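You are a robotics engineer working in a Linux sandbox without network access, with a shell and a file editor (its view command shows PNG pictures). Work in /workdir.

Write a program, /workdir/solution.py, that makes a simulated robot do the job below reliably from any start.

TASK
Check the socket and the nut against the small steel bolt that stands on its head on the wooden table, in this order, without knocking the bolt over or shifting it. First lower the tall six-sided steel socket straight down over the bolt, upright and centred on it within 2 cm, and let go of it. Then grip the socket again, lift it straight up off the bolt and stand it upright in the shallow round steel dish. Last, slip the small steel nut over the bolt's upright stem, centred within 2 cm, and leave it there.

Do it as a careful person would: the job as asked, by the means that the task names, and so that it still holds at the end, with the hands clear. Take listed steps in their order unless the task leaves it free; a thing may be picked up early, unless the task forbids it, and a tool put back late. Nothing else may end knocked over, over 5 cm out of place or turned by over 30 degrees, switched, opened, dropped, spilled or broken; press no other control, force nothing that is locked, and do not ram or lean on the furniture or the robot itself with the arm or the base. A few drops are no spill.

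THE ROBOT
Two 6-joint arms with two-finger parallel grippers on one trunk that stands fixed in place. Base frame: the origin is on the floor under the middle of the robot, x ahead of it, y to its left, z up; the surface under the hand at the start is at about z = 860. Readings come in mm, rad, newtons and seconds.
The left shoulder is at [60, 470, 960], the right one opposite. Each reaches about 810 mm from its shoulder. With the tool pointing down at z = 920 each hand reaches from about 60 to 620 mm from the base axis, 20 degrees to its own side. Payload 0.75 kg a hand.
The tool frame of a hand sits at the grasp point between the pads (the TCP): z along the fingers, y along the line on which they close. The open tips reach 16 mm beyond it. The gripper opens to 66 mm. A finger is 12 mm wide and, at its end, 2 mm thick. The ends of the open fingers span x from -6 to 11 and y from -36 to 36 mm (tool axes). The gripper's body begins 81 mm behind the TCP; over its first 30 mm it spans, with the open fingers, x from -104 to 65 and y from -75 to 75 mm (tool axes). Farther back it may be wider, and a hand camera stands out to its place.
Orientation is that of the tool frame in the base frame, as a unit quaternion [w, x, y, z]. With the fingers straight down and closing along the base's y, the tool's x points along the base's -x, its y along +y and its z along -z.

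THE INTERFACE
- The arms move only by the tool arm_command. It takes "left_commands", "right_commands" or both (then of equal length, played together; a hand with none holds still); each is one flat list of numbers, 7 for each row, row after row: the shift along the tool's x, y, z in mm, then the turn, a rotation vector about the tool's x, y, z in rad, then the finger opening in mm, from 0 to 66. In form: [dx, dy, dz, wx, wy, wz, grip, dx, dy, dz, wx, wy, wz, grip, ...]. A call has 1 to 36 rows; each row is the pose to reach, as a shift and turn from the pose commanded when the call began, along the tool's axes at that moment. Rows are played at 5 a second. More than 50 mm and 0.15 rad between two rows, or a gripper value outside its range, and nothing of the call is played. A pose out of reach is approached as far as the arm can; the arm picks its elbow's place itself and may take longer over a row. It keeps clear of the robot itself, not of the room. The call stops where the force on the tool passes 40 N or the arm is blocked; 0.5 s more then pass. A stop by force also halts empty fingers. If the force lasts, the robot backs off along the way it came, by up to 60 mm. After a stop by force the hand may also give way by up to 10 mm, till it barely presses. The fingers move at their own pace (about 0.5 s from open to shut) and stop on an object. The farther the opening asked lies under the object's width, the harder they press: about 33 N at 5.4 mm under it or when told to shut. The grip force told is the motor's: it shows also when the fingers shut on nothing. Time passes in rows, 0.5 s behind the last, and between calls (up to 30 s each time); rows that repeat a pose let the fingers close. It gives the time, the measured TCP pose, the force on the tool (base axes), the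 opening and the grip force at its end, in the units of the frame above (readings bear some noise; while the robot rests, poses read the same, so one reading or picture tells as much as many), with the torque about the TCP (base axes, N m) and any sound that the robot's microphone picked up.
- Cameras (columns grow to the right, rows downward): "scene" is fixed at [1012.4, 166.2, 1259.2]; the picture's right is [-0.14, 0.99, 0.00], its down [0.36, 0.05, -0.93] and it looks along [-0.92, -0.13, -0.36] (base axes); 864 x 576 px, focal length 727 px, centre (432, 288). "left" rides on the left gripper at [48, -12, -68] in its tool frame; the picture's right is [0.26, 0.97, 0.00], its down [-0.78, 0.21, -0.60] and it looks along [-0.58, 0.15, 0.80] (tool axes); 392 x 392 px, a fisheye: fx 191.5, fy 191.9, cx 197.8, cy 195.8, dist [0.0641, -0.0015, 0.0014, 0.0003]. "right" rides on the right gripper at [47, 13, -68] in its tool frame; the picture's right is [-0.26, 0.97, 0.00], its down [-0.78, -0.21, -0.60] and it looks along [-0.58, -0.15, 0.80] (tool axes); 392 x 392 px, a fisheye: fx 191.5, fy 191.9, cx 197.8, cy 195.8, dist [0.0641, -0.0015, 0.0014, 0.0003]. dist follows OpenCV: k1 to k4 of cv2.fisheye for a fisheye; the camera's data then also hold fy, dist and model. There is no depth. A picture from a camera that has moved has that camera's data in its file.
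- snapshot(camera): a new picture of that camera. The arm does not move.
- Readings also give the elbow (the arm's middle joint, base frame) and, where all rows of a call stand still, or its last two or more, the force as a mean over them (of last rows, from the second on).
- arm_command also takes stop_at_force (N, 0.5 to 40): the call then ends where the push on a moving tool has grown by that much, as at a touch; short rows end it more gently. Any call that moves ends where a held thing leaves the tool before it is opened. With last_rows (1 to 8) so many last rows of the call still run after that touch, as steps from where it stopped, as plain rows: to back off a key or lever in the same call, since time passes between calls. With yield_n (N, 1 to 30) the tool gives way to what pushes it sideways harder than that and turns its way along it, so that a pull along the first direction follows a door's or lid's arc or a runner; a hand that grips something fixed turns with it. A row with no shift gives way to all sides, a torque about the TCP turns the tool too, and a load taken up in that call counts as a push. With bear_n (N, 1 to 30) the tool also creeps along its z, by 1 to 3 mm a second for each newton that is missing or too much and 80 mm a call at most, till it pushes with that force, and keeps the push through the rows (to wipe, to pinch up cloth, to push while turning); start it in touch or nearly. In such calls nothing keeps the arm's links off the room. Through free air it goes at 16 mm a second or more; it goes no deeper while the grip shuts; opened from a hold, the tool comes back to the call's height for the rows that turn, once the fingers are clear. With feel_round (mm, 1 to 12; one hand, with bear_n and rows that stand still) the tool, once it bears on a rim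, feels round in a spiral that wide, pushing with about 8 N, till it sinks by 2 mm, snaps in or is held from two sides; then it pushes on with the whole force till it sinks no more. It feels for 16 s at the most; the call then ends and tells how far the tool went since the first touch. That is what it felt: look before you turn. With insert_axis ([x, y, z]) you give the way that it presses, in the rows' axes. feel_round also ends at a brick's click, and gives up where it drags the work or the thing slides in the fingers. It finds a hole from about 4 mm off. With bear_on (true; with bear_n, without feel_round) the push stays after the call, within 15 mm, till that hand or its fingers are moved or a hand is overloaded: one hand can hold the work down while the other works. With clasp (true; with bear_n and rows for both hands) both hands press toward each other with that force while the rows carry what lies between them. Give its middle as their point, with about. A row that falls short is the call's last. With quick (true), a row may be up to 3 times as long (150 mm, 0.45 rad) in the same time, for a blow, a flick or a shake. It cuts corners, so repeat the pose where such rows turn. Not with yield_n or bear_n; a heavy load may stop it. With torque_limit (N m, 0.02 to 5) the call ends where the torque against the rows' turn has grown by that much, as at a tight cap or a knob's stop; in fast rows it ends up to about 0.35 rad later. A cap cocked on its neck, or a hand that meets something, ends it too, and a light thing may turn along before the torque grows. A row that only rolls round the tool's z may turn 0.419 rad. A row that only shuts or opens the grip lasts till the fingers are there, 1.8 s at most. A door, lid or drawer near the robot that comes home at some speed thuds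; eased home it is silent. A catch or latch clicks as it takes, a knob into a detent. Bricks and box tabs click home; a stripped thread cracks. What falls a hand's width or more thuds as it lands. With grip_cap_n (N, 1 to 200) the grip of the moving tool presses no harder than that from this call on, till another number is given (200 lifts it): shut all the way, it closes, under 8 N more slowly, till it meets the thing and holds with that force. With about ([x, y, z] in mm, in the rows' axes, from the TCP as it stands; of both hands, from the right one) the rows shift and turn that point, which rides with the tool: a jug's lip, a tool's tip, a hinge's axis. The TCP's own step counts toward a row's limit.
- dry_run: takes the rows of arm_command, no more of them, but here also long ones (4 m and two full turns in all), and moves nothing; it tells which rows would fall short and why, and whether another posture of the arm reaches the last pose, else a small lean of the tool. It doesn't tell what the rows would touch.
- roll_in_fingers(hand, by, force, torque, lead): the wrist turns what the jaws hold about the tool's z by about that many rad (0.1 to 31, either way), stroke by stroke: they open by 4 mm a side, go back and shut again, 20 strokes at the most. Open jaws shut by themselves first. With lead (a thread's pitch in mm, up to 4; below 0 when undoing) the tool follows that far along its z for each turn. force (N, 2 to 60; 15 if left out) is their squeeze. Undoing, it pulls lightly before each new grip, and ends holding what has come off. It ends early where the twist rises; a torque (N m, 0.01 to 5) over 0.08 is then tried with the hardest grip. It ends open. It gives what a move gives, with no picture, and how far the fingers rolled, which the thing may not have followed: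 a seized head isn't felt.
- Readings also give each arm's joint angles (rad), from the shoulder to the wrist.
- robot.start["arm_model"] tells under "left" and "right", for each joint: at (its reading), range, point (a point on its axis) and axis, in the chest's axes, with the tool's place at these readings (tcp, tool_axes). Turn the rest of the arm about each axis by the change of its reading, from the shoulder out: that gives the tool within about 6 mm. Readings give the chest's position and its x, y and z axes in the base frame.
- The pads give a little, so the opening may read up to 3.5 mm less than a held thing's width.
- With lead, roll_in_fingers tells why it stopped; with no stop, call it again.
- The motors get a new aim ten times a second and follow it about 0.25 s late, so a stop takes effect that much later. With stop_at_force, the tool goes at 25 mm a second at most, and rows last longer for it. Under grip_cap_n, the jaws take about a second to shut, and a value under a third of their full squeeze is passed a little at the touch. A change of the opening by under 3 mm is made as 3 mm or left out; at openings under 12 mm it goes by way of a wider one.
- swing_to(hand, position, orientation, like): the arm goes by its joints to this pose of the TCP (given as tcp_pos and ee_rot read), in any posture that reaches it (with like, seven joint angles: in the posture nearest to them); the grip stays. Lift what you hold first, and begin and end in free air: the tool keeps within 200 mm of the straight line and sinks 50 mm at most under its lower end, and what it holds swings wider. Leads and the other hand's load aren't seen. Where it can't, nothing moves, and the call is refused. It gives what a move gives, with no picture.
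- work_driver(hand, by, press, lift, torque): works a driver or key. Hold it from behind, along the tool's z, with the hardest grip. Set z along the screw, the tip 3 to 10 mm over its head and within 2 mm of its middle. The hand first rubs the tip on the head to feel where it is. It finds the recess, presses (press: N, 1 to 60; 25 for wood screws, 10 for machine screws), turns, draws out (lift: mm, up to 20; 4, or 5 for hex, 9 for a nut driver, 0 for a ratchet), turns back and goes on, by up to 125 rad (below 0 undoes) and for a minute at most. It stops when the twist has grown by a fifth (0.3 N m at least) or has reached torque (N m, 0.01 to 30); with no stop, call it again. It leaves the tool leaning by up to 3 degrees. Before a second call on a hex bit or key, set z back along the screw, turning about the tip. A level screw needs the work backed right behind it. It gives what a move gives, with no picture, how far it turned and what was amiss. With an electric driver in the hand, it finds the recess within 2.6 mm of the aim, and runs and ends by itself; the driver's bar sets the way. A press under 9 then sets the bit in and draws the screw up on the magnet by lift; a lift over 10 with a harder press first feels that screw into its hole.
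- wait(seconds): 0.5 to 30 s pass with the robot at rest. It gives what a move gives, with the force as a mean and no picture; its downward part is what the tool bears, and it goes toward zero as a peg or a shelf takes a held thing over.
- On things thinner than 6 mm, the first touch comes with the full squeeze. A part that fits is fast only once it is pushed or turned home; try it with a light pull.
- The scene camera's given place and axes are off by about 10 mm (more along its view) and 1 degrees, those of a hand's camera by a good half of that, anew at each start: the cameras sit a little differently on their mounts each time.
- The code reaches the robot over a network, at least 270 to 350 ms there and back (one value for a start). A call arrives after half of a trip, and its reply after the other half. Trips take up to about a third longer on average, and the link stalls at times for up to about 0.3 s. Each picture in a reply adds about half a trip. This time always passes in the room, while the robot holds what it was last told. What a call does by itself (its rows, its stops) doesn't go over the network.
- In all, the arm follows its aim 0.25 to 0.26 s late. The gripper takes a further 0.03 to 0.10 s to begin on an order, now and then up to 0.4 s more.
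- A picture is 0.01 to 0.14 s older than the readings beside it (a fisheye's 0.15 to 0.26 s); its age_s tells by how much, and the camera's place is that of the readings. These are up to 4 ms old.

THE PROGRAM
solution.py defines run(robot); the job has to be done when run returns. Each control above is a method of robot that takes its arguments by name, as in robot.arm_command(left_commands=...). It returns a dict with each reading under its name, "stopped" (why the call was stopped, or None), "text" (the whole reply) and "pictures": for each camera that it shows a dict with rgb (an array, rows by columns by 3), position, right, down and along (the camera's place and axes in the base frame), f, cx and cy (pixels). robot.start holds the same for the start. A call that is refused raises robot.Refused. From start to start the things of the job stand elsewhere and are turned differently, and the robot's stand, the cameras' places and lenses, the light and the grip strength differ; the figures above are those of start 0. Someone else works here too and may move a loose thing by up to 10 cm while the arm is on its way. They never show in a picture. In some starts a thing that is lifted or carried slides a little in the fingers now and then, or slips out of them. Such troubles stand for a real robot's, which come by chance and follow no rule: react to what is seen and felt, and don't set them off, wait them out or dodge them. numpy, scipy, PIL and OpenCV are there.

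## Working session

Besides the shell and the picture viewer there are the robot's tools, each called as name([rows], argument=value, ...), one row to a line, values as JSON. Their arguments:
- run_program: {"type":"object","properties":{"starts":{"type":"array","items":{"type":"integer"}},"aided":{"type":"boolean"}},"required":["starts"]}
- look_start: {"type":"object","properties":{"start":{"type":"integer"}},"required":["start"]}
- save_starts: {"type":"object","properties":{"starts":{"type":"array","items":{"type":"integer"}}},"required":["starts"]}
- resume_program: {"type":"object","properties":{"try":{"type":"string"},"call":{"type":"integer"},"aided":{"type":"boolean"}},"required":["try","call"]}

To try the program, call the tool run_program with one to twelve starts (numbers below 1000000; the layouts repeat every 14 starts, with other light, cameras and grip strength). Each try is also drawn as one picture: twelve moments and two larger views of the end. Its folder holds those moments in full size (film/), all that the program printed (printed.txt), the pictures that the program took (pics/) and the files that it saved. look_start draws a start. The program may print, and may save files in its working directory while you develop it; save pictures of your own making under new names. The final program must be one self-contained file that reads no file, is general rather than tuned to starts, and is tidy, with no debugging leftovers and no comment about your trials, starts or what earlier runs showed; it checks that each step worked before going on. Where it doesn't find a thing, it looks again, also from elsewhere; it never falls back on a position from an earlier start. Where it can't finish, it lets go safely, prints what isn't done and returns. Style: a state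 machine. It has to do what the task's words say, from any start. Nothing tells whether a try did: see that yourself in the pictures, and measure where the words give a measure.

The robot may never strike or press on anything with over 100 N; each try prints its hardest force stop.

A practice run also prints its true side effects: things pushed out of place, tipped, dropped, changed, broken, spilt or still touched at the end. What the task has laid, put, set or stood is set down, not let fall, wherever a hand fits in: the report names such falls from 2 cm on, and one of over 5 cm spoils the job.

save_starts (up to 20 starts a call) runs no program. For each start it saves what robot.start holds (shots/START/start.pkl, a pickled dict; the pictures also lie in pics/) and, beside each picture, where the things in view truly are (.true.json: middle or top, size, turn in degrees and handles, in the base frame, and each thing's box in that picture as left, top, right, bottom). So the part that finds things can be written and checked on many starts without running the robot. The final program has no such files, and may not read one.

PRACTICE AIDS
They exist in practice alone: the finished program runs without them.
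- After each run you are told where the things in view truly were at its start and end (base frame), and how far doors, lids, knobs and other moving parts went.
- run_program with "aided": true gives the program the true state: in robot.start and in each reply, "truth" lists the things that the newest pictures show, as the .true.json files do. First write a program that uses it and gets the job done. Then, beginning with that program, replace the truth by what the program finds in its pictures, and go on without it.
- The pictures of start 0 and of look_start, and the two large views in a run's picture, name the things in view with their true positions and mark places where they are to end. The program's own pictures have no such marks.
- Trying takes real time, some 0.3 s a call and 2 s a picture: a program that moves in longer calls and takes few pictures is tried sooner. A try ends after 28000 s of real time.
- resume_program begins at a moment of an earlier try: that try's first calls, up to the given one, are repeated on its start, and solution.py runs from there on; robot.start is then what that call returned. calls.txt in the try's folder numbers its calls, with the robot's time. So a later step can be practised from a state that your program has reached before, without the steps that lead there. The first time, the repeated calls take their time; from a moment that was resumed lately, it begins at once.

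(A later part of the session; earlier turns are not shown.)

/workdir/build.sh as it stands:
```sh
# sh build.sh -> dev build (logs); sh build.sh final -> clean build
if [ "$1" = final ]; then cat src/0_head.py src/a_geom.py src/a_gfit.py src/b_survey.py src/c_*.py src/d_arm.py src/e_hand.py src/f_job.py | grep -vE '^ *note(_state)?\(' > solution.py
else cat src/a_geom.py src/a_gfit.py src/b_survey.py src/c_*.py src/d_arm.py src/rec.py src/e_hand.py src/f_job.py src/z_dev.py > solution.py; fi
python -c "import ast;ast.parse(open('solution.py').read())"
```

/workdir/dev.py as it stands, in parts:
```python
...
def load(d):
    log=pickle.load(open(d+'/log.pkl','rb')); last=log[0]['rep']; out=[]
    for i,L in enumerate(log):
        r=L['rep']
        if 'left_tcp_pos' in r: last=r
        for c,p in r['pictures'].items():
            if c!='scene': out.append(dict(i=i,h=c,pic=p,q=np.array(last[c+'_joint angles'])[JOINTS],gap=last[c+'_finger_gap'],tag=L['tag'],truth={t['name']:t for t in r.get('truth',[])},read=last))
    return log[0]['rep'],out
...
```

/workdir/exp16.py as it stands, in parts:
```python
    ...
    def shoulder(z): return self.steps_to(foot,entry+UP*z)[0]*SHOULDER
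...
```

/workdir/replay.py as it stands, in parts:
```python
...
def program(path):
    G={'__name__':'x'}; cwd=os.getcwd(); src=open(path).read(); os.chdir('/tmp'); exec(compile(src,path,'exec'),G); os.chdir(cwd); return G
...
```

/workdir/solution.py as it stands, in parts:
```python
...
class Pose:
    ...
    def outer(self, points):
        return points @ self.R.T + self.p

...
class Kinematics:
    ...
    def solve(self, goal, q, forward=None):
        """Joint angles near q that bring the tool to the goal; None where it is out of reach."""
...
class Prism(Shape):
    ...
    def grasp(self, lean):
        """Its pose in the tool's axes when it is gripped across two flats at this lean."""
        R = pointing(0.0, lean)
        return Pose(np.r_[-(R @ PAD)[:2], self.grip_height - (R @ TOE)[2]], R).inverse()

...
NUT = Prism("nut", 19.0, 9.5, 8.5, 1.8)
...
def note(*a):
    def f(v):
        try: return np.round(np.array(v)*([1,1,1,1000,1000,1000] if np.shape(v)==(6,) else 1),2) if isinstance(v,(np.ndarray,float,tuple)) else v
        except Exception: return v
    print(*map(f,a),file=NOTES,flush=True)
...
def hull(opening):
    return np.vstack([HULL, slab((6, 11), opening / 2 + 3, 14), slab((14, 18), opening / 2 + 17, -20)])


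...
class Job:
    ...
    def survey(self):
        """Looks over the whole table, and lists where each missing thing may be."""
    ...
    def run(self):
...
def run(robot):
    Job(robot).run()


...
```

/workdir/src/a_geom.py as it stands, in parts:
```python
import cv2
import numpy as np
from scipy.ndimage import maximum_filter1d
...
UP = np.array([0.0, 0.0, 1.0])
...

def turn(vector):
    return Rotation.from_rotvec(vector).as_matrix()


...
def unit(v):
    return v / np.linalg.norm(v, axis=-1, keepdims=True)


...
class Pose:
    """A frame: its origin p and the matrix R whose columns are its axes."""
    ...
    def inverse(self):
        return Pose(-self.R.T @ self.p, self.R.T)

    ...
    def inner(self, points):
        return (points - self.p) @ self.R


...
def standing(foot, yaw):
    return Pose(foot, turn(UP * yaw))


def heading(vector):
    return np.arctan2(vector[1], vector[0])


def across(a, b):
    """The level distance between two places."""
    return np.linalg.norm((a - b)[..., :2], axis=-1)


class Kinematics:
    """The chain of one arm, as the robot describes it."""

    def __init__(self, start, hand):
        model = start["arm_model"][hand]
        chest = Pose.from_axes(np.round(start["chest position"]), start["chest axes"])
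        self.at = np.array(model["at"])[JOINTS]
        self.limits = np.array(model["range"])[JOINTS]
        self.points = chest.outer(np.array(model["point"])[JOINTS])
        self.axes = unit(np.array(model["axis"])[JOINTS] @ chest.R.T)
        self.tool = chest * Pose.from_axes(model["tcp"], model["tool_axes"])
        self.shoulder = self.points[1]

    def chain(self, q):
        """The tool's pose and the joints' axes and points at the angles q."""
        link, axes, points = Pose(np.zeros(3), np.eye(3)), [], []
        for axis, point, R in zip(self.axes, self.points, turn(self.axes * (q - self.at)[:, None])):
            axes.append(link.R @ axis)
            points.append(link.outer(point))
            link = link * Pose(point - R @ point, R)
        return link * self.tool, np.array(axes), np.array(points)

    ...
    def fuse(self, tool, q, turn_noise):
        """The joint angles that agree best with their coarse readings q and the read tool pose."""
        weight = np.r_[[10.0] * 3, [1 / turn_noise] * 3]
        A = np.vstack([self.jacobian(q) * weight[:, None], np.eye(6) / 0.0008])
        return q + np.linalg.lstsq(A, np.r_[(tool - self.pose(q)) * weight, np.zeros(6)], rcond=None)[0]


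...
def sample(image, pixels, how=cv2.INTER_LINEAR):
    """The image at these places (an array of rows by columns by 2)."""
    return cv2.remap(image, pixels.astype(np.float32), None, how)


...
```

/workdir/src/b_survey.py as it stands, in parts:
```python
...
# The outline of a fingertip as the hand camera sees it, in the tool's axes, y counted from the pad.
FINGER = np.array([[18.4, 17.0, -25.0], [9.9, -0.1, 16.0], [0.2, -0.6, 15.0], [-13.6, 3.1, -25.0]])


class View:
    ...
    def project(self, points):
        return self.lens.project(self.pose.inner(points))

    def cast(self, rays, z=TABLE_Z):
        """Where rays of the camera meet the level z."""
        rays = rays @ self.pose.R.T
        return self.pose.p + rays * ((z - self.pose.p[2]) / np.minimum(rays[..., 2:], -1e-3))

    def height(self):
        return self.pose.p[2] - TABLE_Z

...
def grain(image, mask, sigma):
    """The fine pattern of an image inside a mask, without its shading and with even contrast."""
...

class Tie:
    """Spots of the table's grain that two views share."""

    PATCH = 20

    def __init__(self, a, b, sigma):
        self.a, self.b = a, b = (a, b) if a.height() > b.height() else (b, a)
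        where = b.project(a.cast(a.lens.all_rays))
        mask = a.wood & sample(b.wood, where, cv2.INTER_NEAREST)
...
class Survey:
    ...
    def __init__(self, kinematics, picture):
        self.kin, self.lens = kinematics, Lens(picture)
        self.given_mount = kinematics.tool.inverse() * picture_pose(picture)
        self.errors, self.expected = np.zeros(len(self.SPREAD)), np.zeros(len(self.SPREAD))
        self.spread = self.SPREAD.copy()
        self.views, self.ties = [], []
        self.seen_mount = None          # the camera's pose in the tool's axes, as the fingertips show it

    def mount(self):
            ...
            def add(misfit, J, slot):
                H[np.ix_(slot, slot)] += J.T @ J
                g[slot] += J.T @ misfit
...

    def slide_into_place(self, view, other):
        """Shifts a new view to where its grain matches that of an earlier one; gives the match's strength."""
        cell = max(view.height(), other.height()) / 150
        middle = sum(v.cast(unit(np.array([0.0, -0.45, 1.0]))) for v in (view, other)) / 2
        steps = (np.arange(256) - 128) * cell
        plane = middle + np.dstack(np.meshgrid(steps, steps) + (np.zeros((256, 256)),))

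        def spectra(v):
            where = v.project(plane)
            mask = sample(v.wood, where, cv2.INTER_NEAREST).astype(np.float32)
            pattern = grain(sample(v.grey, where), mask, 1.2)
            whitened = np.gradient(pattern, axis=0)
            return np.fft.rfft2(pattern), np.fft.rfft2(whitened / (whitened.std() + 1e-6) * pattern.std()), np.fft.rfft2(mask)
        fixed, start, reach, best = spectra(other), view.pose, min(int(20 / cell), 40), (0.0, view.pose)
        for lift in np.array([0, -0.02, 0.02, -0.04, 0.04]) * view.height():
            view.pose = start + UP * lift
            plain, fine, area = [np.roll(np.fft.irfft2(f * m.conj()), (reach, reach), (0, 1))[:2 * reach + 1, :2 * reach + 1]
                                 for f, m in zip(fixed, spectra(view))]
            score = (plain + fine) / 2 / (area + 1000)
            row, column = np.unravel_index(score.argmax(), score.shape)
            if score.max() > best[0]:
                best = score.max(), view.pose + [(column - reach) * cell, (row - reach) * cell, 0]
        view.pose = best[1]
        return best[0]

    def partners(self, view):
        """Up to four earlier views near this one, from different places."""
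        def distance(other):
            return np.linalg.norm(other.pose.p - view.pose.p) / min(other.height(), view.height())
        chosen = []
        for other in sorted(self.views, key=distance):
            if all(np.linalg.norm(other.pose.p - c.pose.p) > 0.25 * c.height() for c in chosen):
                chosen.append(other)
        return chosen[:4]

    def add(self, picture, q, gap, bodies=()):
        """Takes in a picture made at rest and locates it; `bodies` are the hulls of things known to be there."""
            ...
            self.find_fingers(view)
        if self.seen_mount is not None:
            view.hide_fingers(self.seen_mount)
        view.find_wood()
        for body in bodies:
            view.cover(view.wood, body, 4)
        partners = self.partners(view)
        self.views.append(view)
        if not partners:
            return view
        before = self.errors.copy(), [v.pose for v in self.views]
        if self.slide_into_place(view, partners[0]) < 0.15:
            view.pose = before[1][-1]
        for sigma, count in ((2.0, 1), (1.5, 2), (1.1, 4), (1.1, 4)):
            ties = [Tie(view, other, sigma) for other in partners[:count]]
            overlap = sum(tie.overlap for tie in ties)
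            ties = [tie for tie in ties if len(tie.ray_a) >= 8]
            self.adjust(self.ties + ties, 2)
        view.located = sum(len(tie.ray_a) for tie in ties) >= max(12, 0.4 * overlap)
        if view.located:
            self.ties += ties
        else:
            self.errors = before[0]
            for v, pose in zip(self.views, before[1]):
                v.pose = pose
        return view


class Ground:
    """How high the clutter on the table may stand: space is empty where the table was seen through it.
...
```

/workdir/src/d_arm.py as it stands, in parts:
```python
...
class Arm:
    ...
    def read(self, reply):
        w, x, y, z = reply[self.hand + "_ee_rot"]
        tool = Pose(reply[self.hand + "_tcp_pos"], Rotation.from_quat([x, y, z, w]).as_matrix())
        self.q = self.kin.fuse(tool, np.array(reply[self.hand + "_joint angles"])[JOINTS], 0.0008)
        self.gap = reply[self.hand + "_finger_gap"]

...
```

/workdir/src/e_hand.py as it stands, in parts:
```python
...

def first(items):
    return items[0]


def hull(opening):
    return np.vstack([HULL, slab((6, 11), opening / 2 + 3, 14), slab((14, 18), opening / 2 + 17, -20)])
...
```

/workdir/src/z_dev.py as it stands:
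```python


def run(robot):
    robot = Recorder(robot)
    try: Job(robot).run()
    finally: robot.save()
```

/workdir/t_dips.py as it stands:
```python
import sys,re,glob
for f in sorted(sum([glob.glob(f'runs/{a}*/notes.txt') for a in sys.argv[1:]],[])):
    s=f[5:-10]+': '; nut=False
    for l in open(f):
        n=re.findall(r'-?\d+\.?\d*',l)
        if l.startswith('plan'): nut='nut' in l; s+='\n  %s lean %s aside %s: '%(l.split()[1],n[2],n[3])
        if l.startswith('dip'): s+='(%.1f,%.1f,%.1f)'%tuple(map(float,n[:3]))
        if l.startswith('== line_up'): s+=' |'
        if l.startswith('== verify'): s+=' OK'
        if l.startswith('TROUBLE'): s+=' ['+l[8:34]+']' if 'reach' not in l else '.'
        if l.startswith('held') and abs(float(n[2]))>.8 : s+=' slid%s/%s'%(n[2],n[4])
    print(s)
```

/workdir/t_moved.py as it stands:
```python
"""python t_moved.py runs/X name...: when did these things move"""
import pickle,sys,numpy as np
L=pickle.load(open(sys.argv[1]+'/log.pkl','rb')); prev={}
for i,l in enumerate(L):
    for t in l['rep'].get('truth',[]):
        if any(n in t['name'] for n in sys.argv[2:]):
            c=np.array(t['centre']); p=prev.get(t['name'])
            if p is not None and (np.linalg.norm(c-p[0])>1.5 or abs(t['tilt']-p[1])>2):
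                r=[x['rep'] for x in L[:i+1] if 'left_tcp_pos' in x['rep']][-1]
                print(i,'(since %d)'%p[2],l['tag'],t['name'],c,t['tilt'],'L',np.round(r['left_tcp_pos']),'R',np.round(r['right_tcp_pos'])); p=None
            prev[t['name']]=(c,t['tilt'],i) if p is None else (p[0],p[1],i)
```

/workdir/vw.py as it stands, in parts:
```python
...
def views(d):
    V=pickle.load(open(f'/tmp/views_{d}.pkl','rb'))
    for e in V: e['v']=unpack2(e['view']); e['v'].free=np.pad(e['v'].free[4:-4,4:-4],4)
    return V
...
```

```bash
cd /workdir && cat > t_lay.py <<'EOF'
import json,glob,numpy as np
for s in range(14):
    T={}
    for f in glob.glob(f'shots/{s}/pics/*.true.json')+glob.glob(f'shots/{s}/*.true.json'):
        J=json.load(open(f)); J=J if isinstance(J,list) else J.get('things',J)
        for t in J: T[t['name']]=t
    def r(n): 
        c=np.array(T[n]['centre'][:2]); return '%s(%d,%d)L%d R%d'%(n[-6:],*c,np.linalg.norm(c-[60,470]),np.linalg.norm(c-[60,-470]))
    print(s,*[r(n) for n in ('deep plug socket','bolt','nut','parts dish')])
    print('     ',[(n[:9],int(t['centre'][0]),int(t['centre'][1]),int(t['size'][2])) for n,t in T.items() if n not in ('deep plug socket','bolt','nut','parts dish') and 'centre' in t and 'size' in t and t['size'][2]>30])
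EOF
python t_lay.py; python t_dips.py 024
```

```text
0 socket(301,215)L350 R726 bolt(346,-11)L559 R540 nut(255,-118)L619 R402 s dish(477,74)L575 R685
      [('mixing cu', 300, -250, 100), ('two-cycle', 500, -250, 150), ('rubber st', 620, 250, 78), ('coolant o', 610, -130, 120)]
1 socket(290,157)L388 R667 bolt(343,87)L476 R624 nut(300,-4)L531 R524 s dish(474,79)L569 R687
      [('mixing cu', 300, -200, 100), ('two-cycle', 500, -200, 150), ('coolant o', 610, -80, 120), ('coolant b', 560, -310, 150), ('mixing fu', 450, -410, 150)]
2 socket(240,59)L448 R558 bolt(358,15)L543 R569 nut(341,-211)L736 R382 s dish(454,-20)L628 R598
      [('mixing cu', 300, -300, 100), ('two-cycle', 500, -300, 150), ('coolant o', 610, -180, 120), ('coolant b', 560, -410, 150), ('mixing fu', 450, -510, 150), ('rubber st', 620, 200, 78)]
3 socket(292,88)L446 R604 bolt(409,-2)L587 R583 nut(292,-113)L627 R425 s dish(603,54)L684 R754
      [('mixing cu', 350, -250, 100), ('two-cycle', 550, -250, 150), ('coolant o', 660, -130, 120), ('mixing fu', 500, -460, 150), ('coolant b', 610, -360, 150)]
4 socket(356,108)L467 R649 bolt(419,-63)L642 R542 nut(358,-134)L673 R449 s dish(561,67)L642 R734
      [('mixing cu', 350, -250, 100), ('two-cycle', 550, -250, 150), ('coolant o', 660, -130, 120), ('mixing fu', 500, -460, 150)]
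5 socket(339,191)L394 R717 bolt(437,11)L593 R611 nut(402,-104)L668 R500 s dish(541,128)L590 R767
      [('mixing cu', 350, -200, 100), ('two-cycle', 550, -200, 150), ('coolant o', 660, -80, 120), ('rubber st', 670, 300, 78), ('mixing fu', 500, -410, 150), ('coolant b', 610, -310, 150)]
6 socket(450,173)L490 R752 bolt(555,6)L678 R686 nut(432,-64)L650 R550 s dish(644,153)L664 R853
      [('mixing cu', 350, -250, 100), ('two-cycle', 550, -250, 150), ('rubber st', 670, 250, 78), ('coolant o', 660, -130, 120)]
7 socket(292,103)L434 R618 bolt(425,-17)L608 R581 nut(321,-88)L616 R462 s dish(574,65)L654 R741
      [('mixing cu', 300, -250, 100), ('two-cycle', 500, -250, 150), ('rubber st', 620, 250, 78), ('coolant o', 610, -130, 120), ('coolant b', 560, -360, 150), ('mixing fu', 450, -460, 150)]
8 socket(307,48)L488 R573 bolt(480,-60)L676 R586 nut(311,-93)L616 R452 s dish(437,123)L512 R702
      [('mixing cu', 300, -300, 100), ('two-cycle', 500, -300, 150), ('coolant o', 610, -180, 120), ('rubber st', 620, 200, 78), ('coolant b', 560, -410, 150)]
9 socket(310,218)L354 R732 bolt(384,198)L423 R742 nut(310,68)L473 R593 s dish(549,84)L622 R738
      [('mixing fu', 500, -410, 150), ('coolant b', 610, -310, 150), ('mixing cu', 350, -200, 100), ('two-cycle', 550, -200, 150), ('rubber st', 670, 300, 78)]
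10 socket(245,217)L313 R711 bolt(315,-3)L537 R532 nut(263,-50)L558 R466 s dish(496,173)L527 R776
      [('mixing cu', 300, -250, 100), ('two-cycle', 500, -250, 150), ('coolant o', 610, -130, 120), ('rubber st', 620, 250, 78)]
11 socket(310,168)L392 R685 bolt(376,53)L523 R611 nut(226,-54)L549 R447 s dish(576,159)L602 R813
      [('mixing cu', 300, -200, 100), ('two-cycle', 500, -200, 150), ('coolant o', 610, -80, 120), ('coolant b', 560, -310, 150), ('mixing fu', 450, -410, 150), ('rubber st', 620, 300, 78)]
12 socket(344,106)L461 R642 bolt(389,-114)L670 R484 nut(256,-174)L673 R355 s dish(390,252)L395 R793
      [('mixing cu', 300, -250, 100), ('two-cycle', 500, -250, 150), ('coolant o', 610, -130, 120), ('coolant b', 560, -360, 150), ('mixing fu', 450, -460, 150), ('rubber st', 620, 250, 78)]
13 socket(278,-3)L520 R515 bolt(408,-41)L618 R552 nut(365,-116)L660 R467 s dish(440,180)L478 R752
      [('mixing cu', 300, -300, 100), ('two-cycle', 500, -300, 150), ('coolant o', 610, -180, 120), ('rubber st', 620, 200, 78)]
024_start0: 
  socket lean 0.2 aside -0.38:  |(0.5,-0.6,-1.5)(0.2,0.2,-2.8) OK
  socket lean 0.3 aside 0.02:  | OK
  nut lean 0.2 aside 0.17:  |(0.6,0.2,1.2)(1.2,0.1,1.2)(-0.2,-0.5,0.1)(0.4,0.3,1.3)(-0.3,0.4,0.3)(-0.1,-0.6,-0.1)(0.5,0.4,-0.2)(-1.2,-0.4,-0.1) |(0.3,0.1,-0.1)(-0.1,-0.4,1.5)(-0.0,-0.4,1.7)(0.5,-0.4,1.6)(0.3,0.0,0.6)(0.1,-0.6,-0.1)(0.4,0.2,-0.1)(0.0,-0.2,1.5) | slid-1.75/-31.21 [the nut has slid in the fi]
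  nut lean 0.2 aside -0.14:  |(0.2,-0.3,-0.3)(0.1,0.1,-0.4)(-0.1,-0.3,-0.4)(-0.3,-0.2,-0.3)(-1.0,-0.3,-0.1)(1.0,-0.6,1.7)(1.1,0.8,0.9)(-1.4,-0.3,-0.0) [the nut does not go over t]
  nut lean 0.2 aside -0.11:  slid-2.12/-19.77 [the nut has slid in the fi]
  nut lean 0.2 aside 0.5:  slid-2.25/-17.37 [the nut has slid in the fi]
  nut lean 0.25 aside -0.29:  slid-1.16/32.35 [the nut has slid in the fi]
  nut lean 0.2 aside -0.23:  slid-2.51/-1.24 [the nut has slid in the fi]
  nut lean 0.25 aside -0.05:  |(-0.2,-0.3,-4.2) OK
024_start11: 
  socket lean 0.2 aside -0.13:  |(0.4,0.5,-3.5) OK
  socket lean 0.45 aside 0.0:  | OK
  nut lean 0.2 aside 0.3:  |(-0.5,0.2,1.0)(1.5,0.8,0.9)(0.4,-0.0,0.6)(-0.4,0.1,0.6)(-0.5,-0.2,-0.9)(1.3,1.1,0.7)(-0.4,0.4,1.0)(-0.1,-0.2,-0.9) slid-2.27/51.36 [the nut has slid in the fi]
  nut lean 0.2 aside -0.14:  |(-0.3,-0.3,-0.1)(-0.4,-0.2,-0.3)(-0.3,-0.1,-0.3)(-1.2,-0.2,-6.3) OK
024_start12: 
  socket lean 0.7 aside 0.54:  |(-0.0,-0.8,-2.0) OK [the socket is not seen whe]
  socket lean 0.85 aside -0.47:  | OK [the bolt is not seen where] [the bolt is not seen where] [the bolt is not seen where]
  nut lean 0.65 aside -1.36:  [the bolt is not seen where] [the bolt is not seen where] [the bolt is not seen where]
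024_start13: 
  socket lean 0.2 aside -0.18:  |(0.1,0.6,-4.1) OK................
024_start3: 
  socket lean 0.4 aside 0.45:  slid-12.62/22.6 [the socket has slid in the]
  socket lean 0.4 aside 0.45:  |(0.6,0.4,-3.2) OK.............
024_start4: 
  socket lean 0.6 aside 0.48:  |(0.3,-0.2,-1.8)(0.1,-1.0,-2.6) OK
  socket lean 0.6 aside 0.04:  | OK
  nut lean 0.2 aside -1.78:  |(-0.1,-0.3,-0.1)(0.4,-0.1,0.7)(0.1,-0.2,-0.3)(0.3,0.5,-0.2)(0.2,0.9,2.0)(-0.1,-0.3,0.7)(0.5,0.0,2.4)(-0.2,-0.1,0.5) |(0.3,-0.6,-0.3)(0.6,0.1,-0.4)(-0.6,-0.1,-0.2)(0.6,-0.2,2.9)(-0.6,0.6,-0.2)(-0.0,-0.6,-2.2) slid1.78/23.91 [the nut does not come to r] [the right arm stopped in r]
  nut lean 0.4 aside -0.0:  |(0.4,-0.2,0.5)(0.0,-0.6,-2.9) OK
024_start5: 
  socket lean 0.4 aside -0.34:  |(-2.0,-0.0,-5.0) OK
  socket lean 0.4 aside 0.02:  slid-4.35/-5.1 | OK
  nut lean 0.65 aside -1.27:  |(0.3,-0.1,0.4)(-0.5,-0.4,-1.1)(0.8,-0.5,1.5)(0.4,-0.3,-0.0)(0.2,0.2,0.1)(0.3,-0.8,-0.0)(1.1,0.7,2.3)(-0.2,-0.4,-0.0) |(0.1,-0.2,-0.8)(-0.1,0.1,-1.1)(0.0,-0.4,0.1)(-0.0,-0.3,-0.1)(-0.1,0.4,-0.2)(-0.2,-0.7,-0.3)(-0.0,0.4,-0.2)(-0.4,-0.2,-0.1) |(-0.3,0.1,-2.8) OK
024_start6: 
  socket lean 0.8 aside -0.3:  slid-2.44/-50.66 |(0.1,-1.0,-0.9)(0.1,-1.1,-1.2)(0.7,-0.4,-1.8) |(0.1,-0.7,-0.1)(-0.2,-0.0,-0.0)(-0.0,-0.8,0.4) |(-0.1,0.4,0.7)(0.0,0.8,1.4)(0.5,-0.2,0.4) [the socket does not go ove]
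  socket lean 0.8 aside -0.06:  |(-0.4,1.0,-1.4)(-0.8,0.7,-1.4)(-0.1,0.6,-2.4) OK
  socket lean 0.8 aside 0.0:  slid-3.11/23.49 | OK
  nut lean 0.75 aside 0.46:  slid-1.59/-68.18 [the nut has slid in the fi]...............
```

```bash
cd /workdir
grep -n -A32 'plan socket \[1' runs/024_start12/notes.txt | cut -c1-170 | sed -n 1,45p; cat t_log.py; for s in 0 4 5 11 6; do python t_moved.py runs/024_start$s bolt | cut -c1-70; echo; done
```

```text
130:plan socket [1.29 4.71 0.85] -0.47
131-move over [ 362.08 -115.61  987.88] [ 367.33 -121.15  972.  ] []
132-look [355.02 -60.03 977.39] True
133-confirm socket 1 [ 367.71 -126.33  860.  ] [0.37 0.24 0.  ] 0.91 0.91
134-look [355.04 -60.72 928.25] True
135-confirm socket 2 [ 367.79 -126.37  860.  ] [ 0.08 -0.03  0.  ] 0.82 0.62
136-lower [ 0.23 -0.14  9.99] 6.0
137-lower [-0.22  0.31  2.7 ] 6.0
138-lower [0.65 0.07 2.41] 1.89
139-lower [ 0.82 -0.43  2.02] 3.18
140-lower [-1.3  -0.2  -5.14] 4.5
141-look [351.87 -60.97 910.6 ] True
142-confirm socket 3 [ 367.88 -126.39  860.  ] [ 0.09 -0.02  0.  ] 0.82 0.52
143-at grasp [ 3.29 -1.49  3.66] [-1.49 -0.58 -4.89]
144-held socket [  0.2   -0.06  -0.02   2.4    2.58 -25.34] 0.8
145-look [351.55 -61.07 910.55] True
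146-gripped 26.8 [ -4.67   0.02  -2.72  17.14 -31.08  18.82]
147-rise [-1.87  1.54  1.83]
148-held socket [ 0.    0.14  0.04  4.68  1.72 12.86] 0.8
149-look [350.04 -59.83 914.06] True
150-== bring 143 left [('deep', [386, -112, 894], 1), ('bolt', [388, -113, 876], 0), ('part', [390, 252, 873], 0), ('nut', [256, -174, 865], 0)]
151-move over [ 364.5  -120.28  907.15] [367.99 122.54 919.27] [(0, 91), (9, 91), (9, 59), (-1, 59)]
152-held socket [-0.01  0.18 -0.17  4.97  0.6  17.6 ] 0.93
153-look [301.81 131.91 924.32] True
154-move over [363.47 123.54 918.09] [364.69 207.33 945.27] [(0, 60), (2, 60), (2, 84), (-1, 84)]
155-held socket [-0.01  0.17 -0.13  4.21 -4.09 17.57] 1.0
156-look [303.14 215.96 952.1 ] True
157-move over [364.97 208.17 946.92] [390.54 272.6  945.27] [(-1, 85)]
158-held socket [ 0.    0.13 -0.13  4.14 -2.28 13.5 ] 0.87
159-look [329.98 282.02 952.49] True
160-confirm dish 2 [378.54 239.32 860.  ] [ 1.21 -0.81  0.  ] 0.87 0.83
161-== line_up 154 left [('deep', [408, 285, 934], 0), ('bolt', [392, -65, 866], 98), ('part', [390, 252, 873], 0), ('nut', [256, -174, 865], 0)]
162-held socket [-0.    0.21 -0.13  5.69 -3.93 20.64] 0.94
import pickle,sys,numpy as np
np.set_printoptions(precision=1,suppress=True,linewidth=200)
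L=pickle.load(open(sys.argv[1]+'/log.pkl','rb')); h=sys.argv[2]
for i,l in enumerate(L):
    if int(sys.argv[3])<=i<int(sys.argv[4]) and 'time_s' in l['rep']:
        r=l['rep']; T={t['name'][:4]:t for t in r.get('truth',[])}
        print(i,l['tag'],r['time_s'],len(l['args'].get(h+'_commands',[]))//7,r[h+'_tcp_pos'],r[h+'_finger_gap'],'F',r[h+'_force'],*[(k,[int(v) for v in T[k]['centre']],T[k]['tilt']) for k in sys.argv[5:] if k in T])
550 (since 549) set_down bolt [348. -12. 876.] 0 L [ 184.  328. 1131.]

247 (since 246) set_down bolt [419. -63. 876.] 4 L [ 201.  334. 1131.]
249 (since 248) set_down bolt [420. -64. 876.] 1 L [ 201.  334. 1131.]
316 (since 315) set_down bolt [421. -62. 876.] 1 L [ 201.  334. 1131.]



300 (since 299) finish bolt [548.  -2. 876.] 2 L [571.  17. 876.] R [ 
```

```bash
cd /workdir && cp -r src src_ctx6 && python - <<'EOF'
import re
def sub(path, a, b):
    s=open(path).read(); assert s.count(a)==1,(path,a,s.count(a)); open(path,'w').write(s.replace(a,b))
g='src/a_geom.py'
sub(g,'''    """The chain of one arm, as the robot describes it."""
''','''    """The chain of one arm, as the robot describes it, standing at `base`."""
''')
sub(g,'''        self.shoulder = self.points[1]
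''','''        self.base, self.shoulder = standing(np.zeros(3), 0.0), self.points[1]
''')
sub(g,"link, axes, points = Pose(np.zeros(3), np.eye(3)), [], []","link, axes, points = self.base, [], []")
sub('src/d_arm.py',"self.kin.fuse(tool, np.array","self.kin.fuse(self.kin.base * tool, np.array")
b='src/b_survey.py'
sub(b,'''    def height(self):
''','''    def footprint(self):
        """A frame on the table, in the middle of what is in sight."""
        return standing(self.cast(unit(np.array([0.0, -0.3, 1.0]))), heading(self.pose.R[:, 0]))

    def height(self):
''')
s=open(b).read()
i=s.index("    def slide_into_place"); j=s.index("    def partners")
s=s[:i]+'''    def shift(self, by):
        """Moves the arm and all its views over the table."""
        self.kin.base = by * self.kin.base
        for view in self.views:
            view.pose = by * view.pose

    def join(self, other):
        """Takes over the frame of the other arm's survey, from two views that show the same grain."""
        pairs = sorted(product(self.views, other.views), key=lambda pair: across(*[v.footprint().p for v in pair]))
        for own, theirs in pairs[:3]:
            pivot = own.footprint()
            tries = [pivot * standing(np.zeros(3), yaw) * pivot.inverse() * own.pose for yaw in np.arange(-0.12, 0.12, 0.008)]
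            strength, pose = match_grain(own, theirs, tries, 70.0)
            note("join", strength, (pose * own.pose.inverse() * pivot) - pivot)
            if strength > LIKENESS:
                self.shift(pose * own.pose.inverse())
                self.anchor, other.anchor = own, theirs
                return

'''+s[j:]
i=s.index("class Tie:")
s=s[:i]+'''def match_grain(view, other, poses, reach):
    """The strength of the best match between the grain of two views, and the pose of the first that gives it:
    one of these poses, shifted by up to `reach`."""
    cell = max(view.height(), other.height()) / 150
    steps, n = (np.arange(256) - 128) * cell, min(int(reach / cell), 40)
    plane = (view.footprint().p + other.footprint().p) / 2 + np.dstack(np.meshgrid(steps, steps) + (np.zeros((256, 256)),))

    def spectra(v, pose):
        where = v.lens.project(pose.inner(plane))
        mask = sample(v.wood, where, cv2.INTER_NEAREST).astype(np.float32)
        pattern = grain(sample(v.grey, where), mask, 1.2)
        whitened = np.gradient(pattern, axis=0)
        return np.fft.rfft2([pattern, whitened / (whitened.std() + 1e-6) * pattern.std(), mask])
    fixed, matches = spectra(other, other.pose), []
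    for pose in poses:
        plain, fine, area = np.roll(np.fft.irfft2(fixed * spectra(view, pose).conj()), n, (1, 2))[:, :2 * n + 1, :2 * n + 1]
        score = (plain + fine) / 2 / (area + 1000)
        row, column = np.unravel_index(score.argmax(), score.shape)
        matches.append((score.max(), pose + [(column - n) * cell, (row - n) * cell, 0]))
    return max(matches, key=first)


'''+s[i:]
s=s.replace('''[-13.6, 3.1, -25.0]])
''','''[-13.6, 3.1, -25.0]])
LIKENESS = 0.15          # of the grain in two views that lie rightly on each other
''')
open(b,'w').write(s)
sub(b,'''        if not partners:
            return view
        before = self.errors.copy(), [v.pose for v in self.views]
        if self.slide_into_place(view, partners[0]) < 0.15:
            view.pose = before[1][-1]
''','''        if not partners:
            self.anchor = view
            return view
        before, fixed = (self.errors.copy(), [v.pose for v in self.views]), self.anchor.footprint()
        tries = [view.pose + UP * view.height() * lift for lift in (0, -0.02, 0.02, -0.04, 0.04)]
        strength, pose = match_grain(view, partners[0], tries, 20.0)
        if strength > LIKENESS:
            view.pose = pose
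''')
sub(b,'''            self.ties += ties
''','''            self.ties += ties
            self.shift(fixed * self.anchor.footprint().inverse())
''')
sub(b,'''        self.views, self.ties = [], []
''','''        self.views, self.ties = [], []
        self.anchor = None          # the view whose place on the table is kept, so that the frame does not drift
''')
sub(g,"import cv2\n","from itertools import product\n\nimport cv2\n")
sub(g,'''def turn(vector):''','''def first(items):
    return items[0]


def turn(vector):''')
sub('src/e_hand.py','''def first(items):
    return items[0]


''','')
EOF
cat > t_join.py <<'EOF'
"""feeds the pictures of a run to the new Survey/Ground; python t_join.py run..."""
from replay import *
from multiprocessing import Pool
def one(d):
    G=program('/workdir/solution.py'); out=[]; G['note']=lambda *a: out.append(a) if a[0]=='join' else 0
    L=pickle.load(open(f'/workdir/runs/{d}/log.pkl','rb'))
    class R: start=L[0]['rep']
    A={h:G['Arm'](R,h) for h in ('right','left')}; joined=False; F={}; txt=''
    for l in L[1:]:
        if l['tag'] not in ('begin','survey') and not joined:
            A['left'].survey.join(A['right'].survey); joined=True
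            F={h:[v.footprint() for v in a.survey.views] for h,a in A.items()}
        if l['name']=='snapshot':
            h=l['args']['camera']; a=A[h]
            if len(a.survey.views)<22: a.survey.add(l['rep']['pictures'][h],a.q,a.gap)
        else:
            for a in A.values(): a.read(l['rep'])
    txt=d+' '+' '.join('%.2f %s'%(o[1],o[2]*[1,1,1,1000,1000,1000]) for o in out)
    for h,a in A.items(): txt+='\n   %s drift %s base %s'%(h,np.array([np.linalg.norm(v.footprint().p-f.p) for v,f in zip(a.survey.views,F[h])]),a.kin.base.p[:2])
    o=len(out); A['left'].survey.views=A['left'].survey.views[:6]; A['right'].survey.views=A['right'].survey.views[:6];A['left'].survey.join(A['right'].survey)
    return txt+'\n   rejoin %.2f %s'%(out[o][1],out[o][2]*[1,1,1,1000,1000,1000])
if __name__=='__main__':
    with Pool(2) as p:
        for t in p.imap(one,sys.argv[1:]): print(t)
EOF
sh build.sh && time python t_join.py 024_start0 024_start12 024_start3 024_start4 024_start5 024_start6 024_start11 024_start13
```

```text
024_start0 0.49 [  7.18 -26.91  -0.    -0.    -0.     0.  ]
   right drift [0.25 0.15 0.   0.21 0.17 0.09] base [-14.09 -22.2 ]
   left drift [0.31 0.31 0.22 0.   0.16 0.37] base [-27.31 -25.84]
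   rejoin 0.50 [ 0. -0.  0. -0. -0.  0.]
024_start12 0.51 [-44.47 -15.39   0.     0.    -0.    24.  ]
   right drift [0.35 0.26 0.14 0.   0.82 0.08] base [ -8.48 -11.38]
   left drift [0.06 0.04 0.   0.19 0.64 0.18] base [ 9.19 -6.1 ]
   rejoin 0.53 [ 1.58  1.58  0.   -0.    0.    8.  ]
024_start3 0.49 [-38.88 -19.44   0.     0.    -0.    56.  ]
   right drift [0. 0. 0. 0. 0. 0.] base [-47.33   4.09]
   left drift [0.16 0.06 0.   0.34 0.71 0.29] base [-34.77   2.31]
   rejoin 0.51 [ 0. -0.  0.  0. -0.  0.]
024_start4 0.13 [ -0.   28.2  -0.   -0.   -0.  112. ] 0.11 [-17.76  10.65   0.    -0.     0.   112.  ] 0.08 [ -4.86  53.5   -0.     0.    -0.   112.  ]
   right drift [0.   0.06 0.14 0.27 0.21 0.11] base [ -8.16 -43.81]
   left drift [0.   0.07 0.21 0.55 0.83 0.28] base [-9.59 15.04]
   rejoin 0.13 [ -0.    28.14   0.    -0.    -0.   112.  ]
024_start5 0.57 [-45.99 -13.63  -0.     0.    -0.   -56.  ]
   right drift [0.42 0.33 0.23 0.   0.6  0.18] base [-42.11   5.29]
   left drift [0.1  0.1  0.   0.22 0.17 0.18] base [-34.34   3.72]
   rejoin 0.59 [ 0. -0. -0.  0.  0.  0.]
024_start6 0.48 [  9.58 -25.56  -0.     0.     0.   -56.  ]
   right drift [0. 0. 0. 0. 0. 0.] base [37.02  9.4 ]
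   left drift [0.55 0.54 0.49 0.25 0.   0.52] base [38.95 13.97]
   rejoin 0.50 [ 0. -0. -0. -0.  0.  0.]
024_start11 0.49 [-16.23 -12.98  -0.     0.     0.     0.  ]
   right drift [0. 0. 0. 0. 0. 0.] base [-10.87  -3.7 ]
   left drift [0.22 0.28 0.22 0.15 0.   0.16] base [-12.8   -0.67]
   rejoin 0.51 [ 0. -0. -0.  0.  0.  0.]
024_start13 0.49 [ 43.82 -25.56   0.     0.     0.   -24.  ]
   right drift [0.04 0.04 0.   0.03 0.22 0.11] base [ 16.56 -23.81]
   left drift [0. 0. 0. 0. 0. 0.] base [  7.69 -21.18]
   rejoin 0.50 [-0. -0.  0. -0. -0.  0.]
real	0m55.410s
user	1m49.149s
sys	0m0.651s
```

```bash
cd /workdir && cat > ed.py <<'EOF'
def sub(path, a, b):
    path='/workdir/src/'+path; s=open(path).read(); assert s.count(a)==1,(path,a,s.count(a)); open(path,'w').write(s.replace(a,b))
def between(path, a, b, new):
    path='/workdir/src/'+path; s=open(path).read(); i=s.index(a); j=s.index(b,i) if b else len(s); open(path,'w').write(s[:i]+new+s[j:])
EOF
python - <<'EOF'
from ed import *
b='b_survey.py'
sub(b,'''            self.anchor = view
            return view
        before, fixed = (self.errors.copy(), [v.pose for v in self.views]), self.anchor.footprint()
''','''            return view
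        before, fixed = (self.errors.copy(), [v.pose for v in self.views]), self.anchor and self.anchor.footprint()
''')
sub(b,'''            self.shift(fixed * self.anchor.footprint().inverse())
        else:
            self.errors = before[0]
            for v, pose in zip(self.views, before[1]):
                v.pose = pose
''','''        else:
            self.errors = before[0]
            for v, pose in zip(self.views, before[1]):
                v.pose = pose
        if fixed:
            self.shift(fixed * self.anchor.footprint().inverse())
''')
between(b,"    def join","    def partners",'''    def join(self, other):
        """Takes over the frame of the other arm's survey, from two views that show the same grain."""
        pairs = sorted(product(self.views, other.views), key=lambda pair: across(*[v.footprint().p for v in pair]))
        for own, theirs in pairs[:3]:
            self.anchor, other.anchor, pivot = own, theirs, own.footprint()
            tries = [pivot * standing(np.zeros(3), yaw) * pivot.inverse() * own.pose for yaw in np.arange(-0.14, 0.14, 0.007)]
            strength, pose = match_grain(own, theirs, tries, 70.0)
            note("join", strength, (pose * own.pose.inverse() * pivot) - pivot)
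            if strength > 1.5 * LIKENESS:
                return self.shift(pose * own.pose.inverse())

''')
EOF
sh build.sh && time python t_join.py 024_start0 024_start12 024_start3 024_start4 024_start5 024_start6 024_start11 024_start13
```

```text
024_start0 0.50 [-12.56  -7.18   0.    -0.     0.   -14.  ]
   right drift [0.25 0.15 0.   0.21 0.17 0.09] base [-0.45  0.99]
   left drift [0.31 0.31 0.22 0.   0.16 0.37] base [-12.08  -1.26]
   rejoin 0.50 [-0.  0.  0. -0. -0.  0.]
024_start12 0.48 [19.62 17.83  0.   -0.    0.   35.  ]
   right drift [0.2  0.12 0.   0.1  0.91 0.22] base [-0.5   0.16]
   left drift [0.24 0.22 0.18 0.   0.46 0.09] base [17.55  3.04]
   rejoin 0.54 [ 0.   -1.58  0.    0.   -0.   -7.  ]
024_start3 0.50 [ 9.13 -5.48  0.   -0.    0.   -7.  ]
   right drift [0. 0. 0. 0. 0. 0.] base [0. 0.]
   left drift [0.49 0.4  0.34 0.   0.46 0.35] base [11.44 -2.95]
   rejoin 0.51 [-0.  0.  0.  0. -0.  0.]
024_start4 0.44 [-5.29 12.34  0.   -0.   -0.   21.  ]
   right drift [0.15 0.09 0.   0.14 0.24 0.06] base [ 0.25 -0.12]
   left drift [0.44 0.46 0.37 0.   0.32 0.47] base [-8.26  3.33]
   rejoin 0.50 [-0.  0.  0.  0. -0.  0.]
024_start5 0.53 [  7.04  -7.04   0.     0.     0.   -14.  ]
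   right drift [0.18 0.07 0.   0.19 0.79 0.17] base [ 0.04 -0.42]
   left drift [0.17 0.25 0.2  0.   0.12 0.33] base [ 7.49 -1.97]
   rejoin 0.59 [-0.  0.  0.  0. -0. -7.]
024_start6 0.48 [ 1.6  17.57  0.   -0.    0.   21.  ]
   right drift [0. 0. 0. 0. 0. 0.] base [0. 0.]
   left drift [0.55 0.54 0.49 0.25 0.   0.52] base [1.47 3.59]
   rejoin 0.50 [-0. -0.  0. -0.  0.  0.]
024_start11 0.49 [-1.62  3.25  0.    0.    0.    0.  ]
   right drift [0. 0. 0. 0. 0. 0.] base [0. 0.]
   left drift [0.22 0.28 0.22 0.15 0.   0.16] base [-2.67  3.31]
   rejoin 0.50 [-0.  0.  0. -0.  0.  0.]
024_start13 0.54 [-8.89 -3.56  0.   -0.    0.   -7.  ]
   right drift [0.17 0.12 0.07 0.   0.22 0.04] base [0.59 0.12]
   left drift [0. 0. 0. 0. 0. 0.] base [-9.44 -0.91]
   rejoin 0.50 [-0.    1.82 -0.    0.   -0.    0.  ]
real	0m56.155s
user	1m50.280s
sys	0m0.395s
```

```bash
cd /workdir && cat > t_cup.py <<'EOF'
from replay import *
import json,glob
G=program('/workdir/solution.py'); globals().update({k:v for k,v in G.items() if k[0]!='_' and k not in('open',)})
st=pickle.load(open('shots/0/start.pkl','rb')); K={h:Kinematics(st,h) for h in('left','right')}
print(K['right'].limits.round(2))
def reach(h,pose,bend=1.0,roll=2.6):
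    k=K[h]; side=np.sign(k.shoulder[1]); q=k.solve(pose,np.array([-side*heading(pose.p-k.shoulder),.5,1.5,0,.9,0]))
    return q is not None and q[2]>bend and q[4]>.25 and abs(q[5])<roll
for h in K:
  for r in (350,450,550,600,640,680,700,720):
    p=K[h].shoulder*[1,1,0]+[r*.7,-np.sign(K[h].shoulder[1])*r*.714,860]; az=heading(p-K[h].shoulder)
    print(h,r,[ ''.join('x' if all(reach(h,standing(p,az+a)*NUT.grasp(l).inverse()+UP*u) for u in(0,50)) else '.' for a in np.arange(-3,3.1,.5)) for l in (.05,.2,.4,.6,.8,1.0)])
EOF
python t_cup.py | head -16; python - <<'EOF'
import json,glob
for f in glob.glob('/workdir/shots/12/pics/*scene*.true.json')+glob.glob('/workdir/shots/12/*scene*.true.json'):
    for t in json.load(open(f)): print(t['name'],t.get('centre'),t.get('size'))
EOF
```

```text
[[-3.05  3.05]
 [-1.82  1.22]
 [ 0.03  3.11]
 [-3.05  3.05]
 [-1.83  2.2 ]
 [-3.05  3.05]]
left 350 ['.xxxxxxxxxxx.', '..xxxxxxxxx..', '..xxxxxxxxx..', '..xxxx.xxxx..', '..xxxx.xxxx..', '..xxx...xxx..']
left 450 ['.xxxxxxxxxxx.', '.xxxxxxxxxxx.', '..xxxxxxxxx..', '..xxxx.xxxx..', '..xxxx.xxxx..', '..xxxx.xxxx..']
left 550 ['.............', '....xxxxx....', '....xxxxx....', '....xxxxx....', '....xx.xx....', '....xx.xx....']
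left 600 ['.............', '.............', '.....xxx.....', '.....xxx.....', '....xx.xx....', '....xx.xx....']
left 640 ['.............', '.............', '.............', '......x......', '.....xxx.....', '.....x.x.....']
left 680 ['.............', '.............', '.............', '.............', '......x......', '.....x.x.....']
left 700 ['.............', '.............', '.............', '.............', '.............', '.............']
left 720 ['.............', '.............', '.............', '.............', '.............', '.............']
right 350 ['.xxxxxxxxxxx.', '..xxxxxxxxx..', '..xxxxxxxxx..', '..xxxx.xxxx..', '..xxxx.xxxx..', '..xxx...xxx..']
right 450 ['.xxxxxxxxxxx.', '.xxxxxxxxxxx.', '..xxxxxxxxx..', '..xxxx.xxxx..', '..xxxx.xxxx..', '..xxxx.xxxx..']Traceback (most recent call last):
  File "<stdin>", line 3, in <module>
TypeError: string indices must be integers, not 'str'
```

```bash
cd /workdir && python - <<'EOF'
import pickle,glob,numpy as np,json
R=[]
for f in glob.glob('runs/024*/log.pkl')+glob.glob('runs/023*/log.pkl'):
    for l in pickle.load(open(f,'rb')):
        if l['name']=='arm_command':
            h=list(l['args'])[0][:-9]; r=l['rep']; R.append((r[h+'_joint angles'][3],np.linalg.norm(r[h+'_force']),r[h+'_joint angles'][5],bool(r['stopped'])))
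R=np.array(R)
for a in np.arange(.4,1.6,.1):
    m=(R[:,0]>=a)&(R[:,0]<a+.1)
    if m.any(): print('%.1f n%d median %.0f p90 %.0f max %.0f stops %d'%(a,m.sum(),*np.percentile(R[m,1],[50,90,100]),R[m,3].sum()))
f=(glob.glob('/workdir/shots/12/pics/*scene*.true.json')+glob.glob('/workdir/shots/12/*scene*.true.json'))[0]
for t in json.load(open(f))['things']: print(t['name'],t.get('centre'),t.get('size'))
EOF
```

```text
0.4 n2 median 22 p90 23 max 23 stops 0
0.5 n3 median 33 p90 34 max 35 stops 0
0.6 n17 median 21 p90 27 max 33 stops 1
0.7 n27 median 14 p90 29 max 37 stops 0
0.8 n20 median 11 p90 21 max 22 stops 0
0.9 n112 median 9 p90 19 max 30 stops 0
1.0 n434 median 10 p90 20 max 29 stops 1
1.1 n320 median 9 p90 18 max 28 stops 0
1.2 n231 median 9 p90 19 max 26 stops 0
1.3 n186 median 8 p90 16 max 20 stops 0
1.4 n137 median 7 p90 13 max 20 stops 0
1.5 n173 median 7 p90 14 max 21 stops 0
1.6 n44 median 8 p90 12 max 15 stops 0
deep plug socket [344.0, 106.0, 892.0] [32.0, 27.0, 64.0]
bolt [389.0, -114.0, 876.0] [18.0, 16.0, 32.0]
parts dish [390.0, 252.0, 873.0] [112.0, 109.0, 26.0]
nut [256.0, -174.0, 865.0] [22.0, 19.0, 10.0]
mixing cup [300.0, -250.0, 911.0] [84.0, 82.0, 100.0]
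two-cycle oil bottle cap [500.0, -250.0, 1004.0] [41.0, 41.0, 16.0]
two-cycle oil bottle [500.0, -250.0, 935.0] [72.0, 72.0, 150.0]
shop rag [302.0, -322.0, 865.0] None
stir stick [240.0, -380.0, 863.0] [220.0, 16.0, 6.0]
coolant bottle cap [560.0, -360.0, 1004.0] [41.0, 41.0, 16.0]
coolant overflow tank [610.0, -130.0, 920.0] [90.0, 88.0, 120.0]
coolant bottle [560.0, -360.0, 935.0] [72.0, 72.0, 150.0]
mixing fuel bottle [450.0, -460.0, 935.0] [72.0, 72.0, 150.0]
rubber stamp [620.0, 250.0, 899.0] [62.0, 32.0, 78.0]
service card [600.0, 350.0, 861.0] [127.0, 76.0, 2.0]
```

```bash
cd /workdir && cat > t_cup.py <<'EOF'
from replay import *
import json,glob
G=program('/workdir/solution.py'); globals().update({k:v for k,v in G.items() if k[0]!='_' and k not in('open',)})
st=pickle.load(open('shots/0/start.pkl','rb')); K={h:Kinematics(st,h) for h in('left','right')}
def reach(h,pose,bend=0.95,roll=2.8):
    k=K[h]; 
    if np.linalg.norm(pose.outer(-200*UP)-k.shoulder)>640: return False
    side=np.sign(k.shoulder[1]); q=k.solve(pose,np.array([-side*heading(pose.p-k.shoulder),.5,1.5,0,.9,0]))
    return q is not None and q[2]>bend and q[4]>.25 and abs(q[5])<roll
H=hull(40.0); rng=np.random.default_rng(0)
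def clear(pose,cup):
    P=pose.outer(H); d=across(P,cup)-42; z=P[:,2]-961
    return np.where((d>0)&(z>0),np.hypot(d,z),np.maximum(d,z)).min()
def one(s):
    T={t['name']:np.r_[t['centre'][:2],860.] for f in glob.glob(f'shots/{s}/pics/*.true.json') for t in json.load(open(f))['things']}
    cup,bolt=T['mixing cup'],T['bolt']; out=[]
    minlean={h:next((l for l in np.arange(.2,1,.1) if any(reach(h,standing(bolt,heading(bolt-K[h].shoulder)+a)*NUT.grasp(l).inverse()+UP*40) for a in(.3,))),9) for h in K}
    for k in range(14):
        while 1:
            a=rng.uniform(0,7); nut=T['nut']+(k>3)*rng.uniform(40,100)*np.array([np.cos(a),np.sin(a),0])
            if across(nut,cup)>65 and nut[0]>200: break
        yaw=rng.uniform(0,7); row=[]
        for h,lo in(('right',minlean['right']),('left',minlean['left']),('right',0.1),('left',.1)):
            o=sorted([(clear(p,cup),i,p) for i,p in enumerate(standing(nut,yaw+j*np.pi/3)*NUT.grasp(l).inverse() for j in range(6) for l in np.arange(lo,1,.1))])[::-1]
            row.append(next((min(c,99) for c,_,p in o if c>-15 and reach(h,p) and reach(h,p+UP*30)),-99))
        out.append('%d/%d/%d'%(row[0],row[1],max(row[2:])) if max(row[:2])<15 else 'R' if row[0]>15 else 'L')
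    return '%d lean R%.1f L%.1f '%(s,minlean['right'],minlean['left'])+' '.join(out[:4])+' | '+' '.join(out[4:])
from multiprocessing import Pool
with Pool(2) as p:
    for t in p.imap(one,range(14)): print(t)
EOF
time python t_cup.py
```

```text
0 lean R0.2 L0.2 R R R R | R R R R R R R 14/14/14 R R
1 lean R0.5 L0.2 R R R R | R R R R R R R R R R
2 lean R0.2 L0.2 R R R R | R R R R R R R 14/-99/14 R R
3 lean R0.3 L0.3 R R R R | R R R R R R R R R R
4 lean R0.2 L0.6 R R R R | R R R R R R R R R R
5 lean R0.4 L0.3 R R R R | R R R L 3/3/3 R R R R R
6 lean R0.8 L0.8 R R R R | R R R R R R R R R R
7 lean R0.3 L0.4 R R R R | R R R R R 13/13/13 R R R R
8 lean R0.3 L0.7 R R R R | R R R R R R R R R R
9 lean R9.0 L0.2 L L L L | L L L L L L L L L L
10 lean R0.2 L0.2 R R R R | R R R R R R R R R R
11 lean R0.4 L0.2 R R R R | R R R R R R R R R R
12 lean R0.2 L0.7 R R R R | 14/-99/14 R R R R R R R R R
13 lean R0.2 L0.4 R R R R | R R R R R R R R R R
real	0m17.745s
user	0m29.288s
sys	0m0.088s
```

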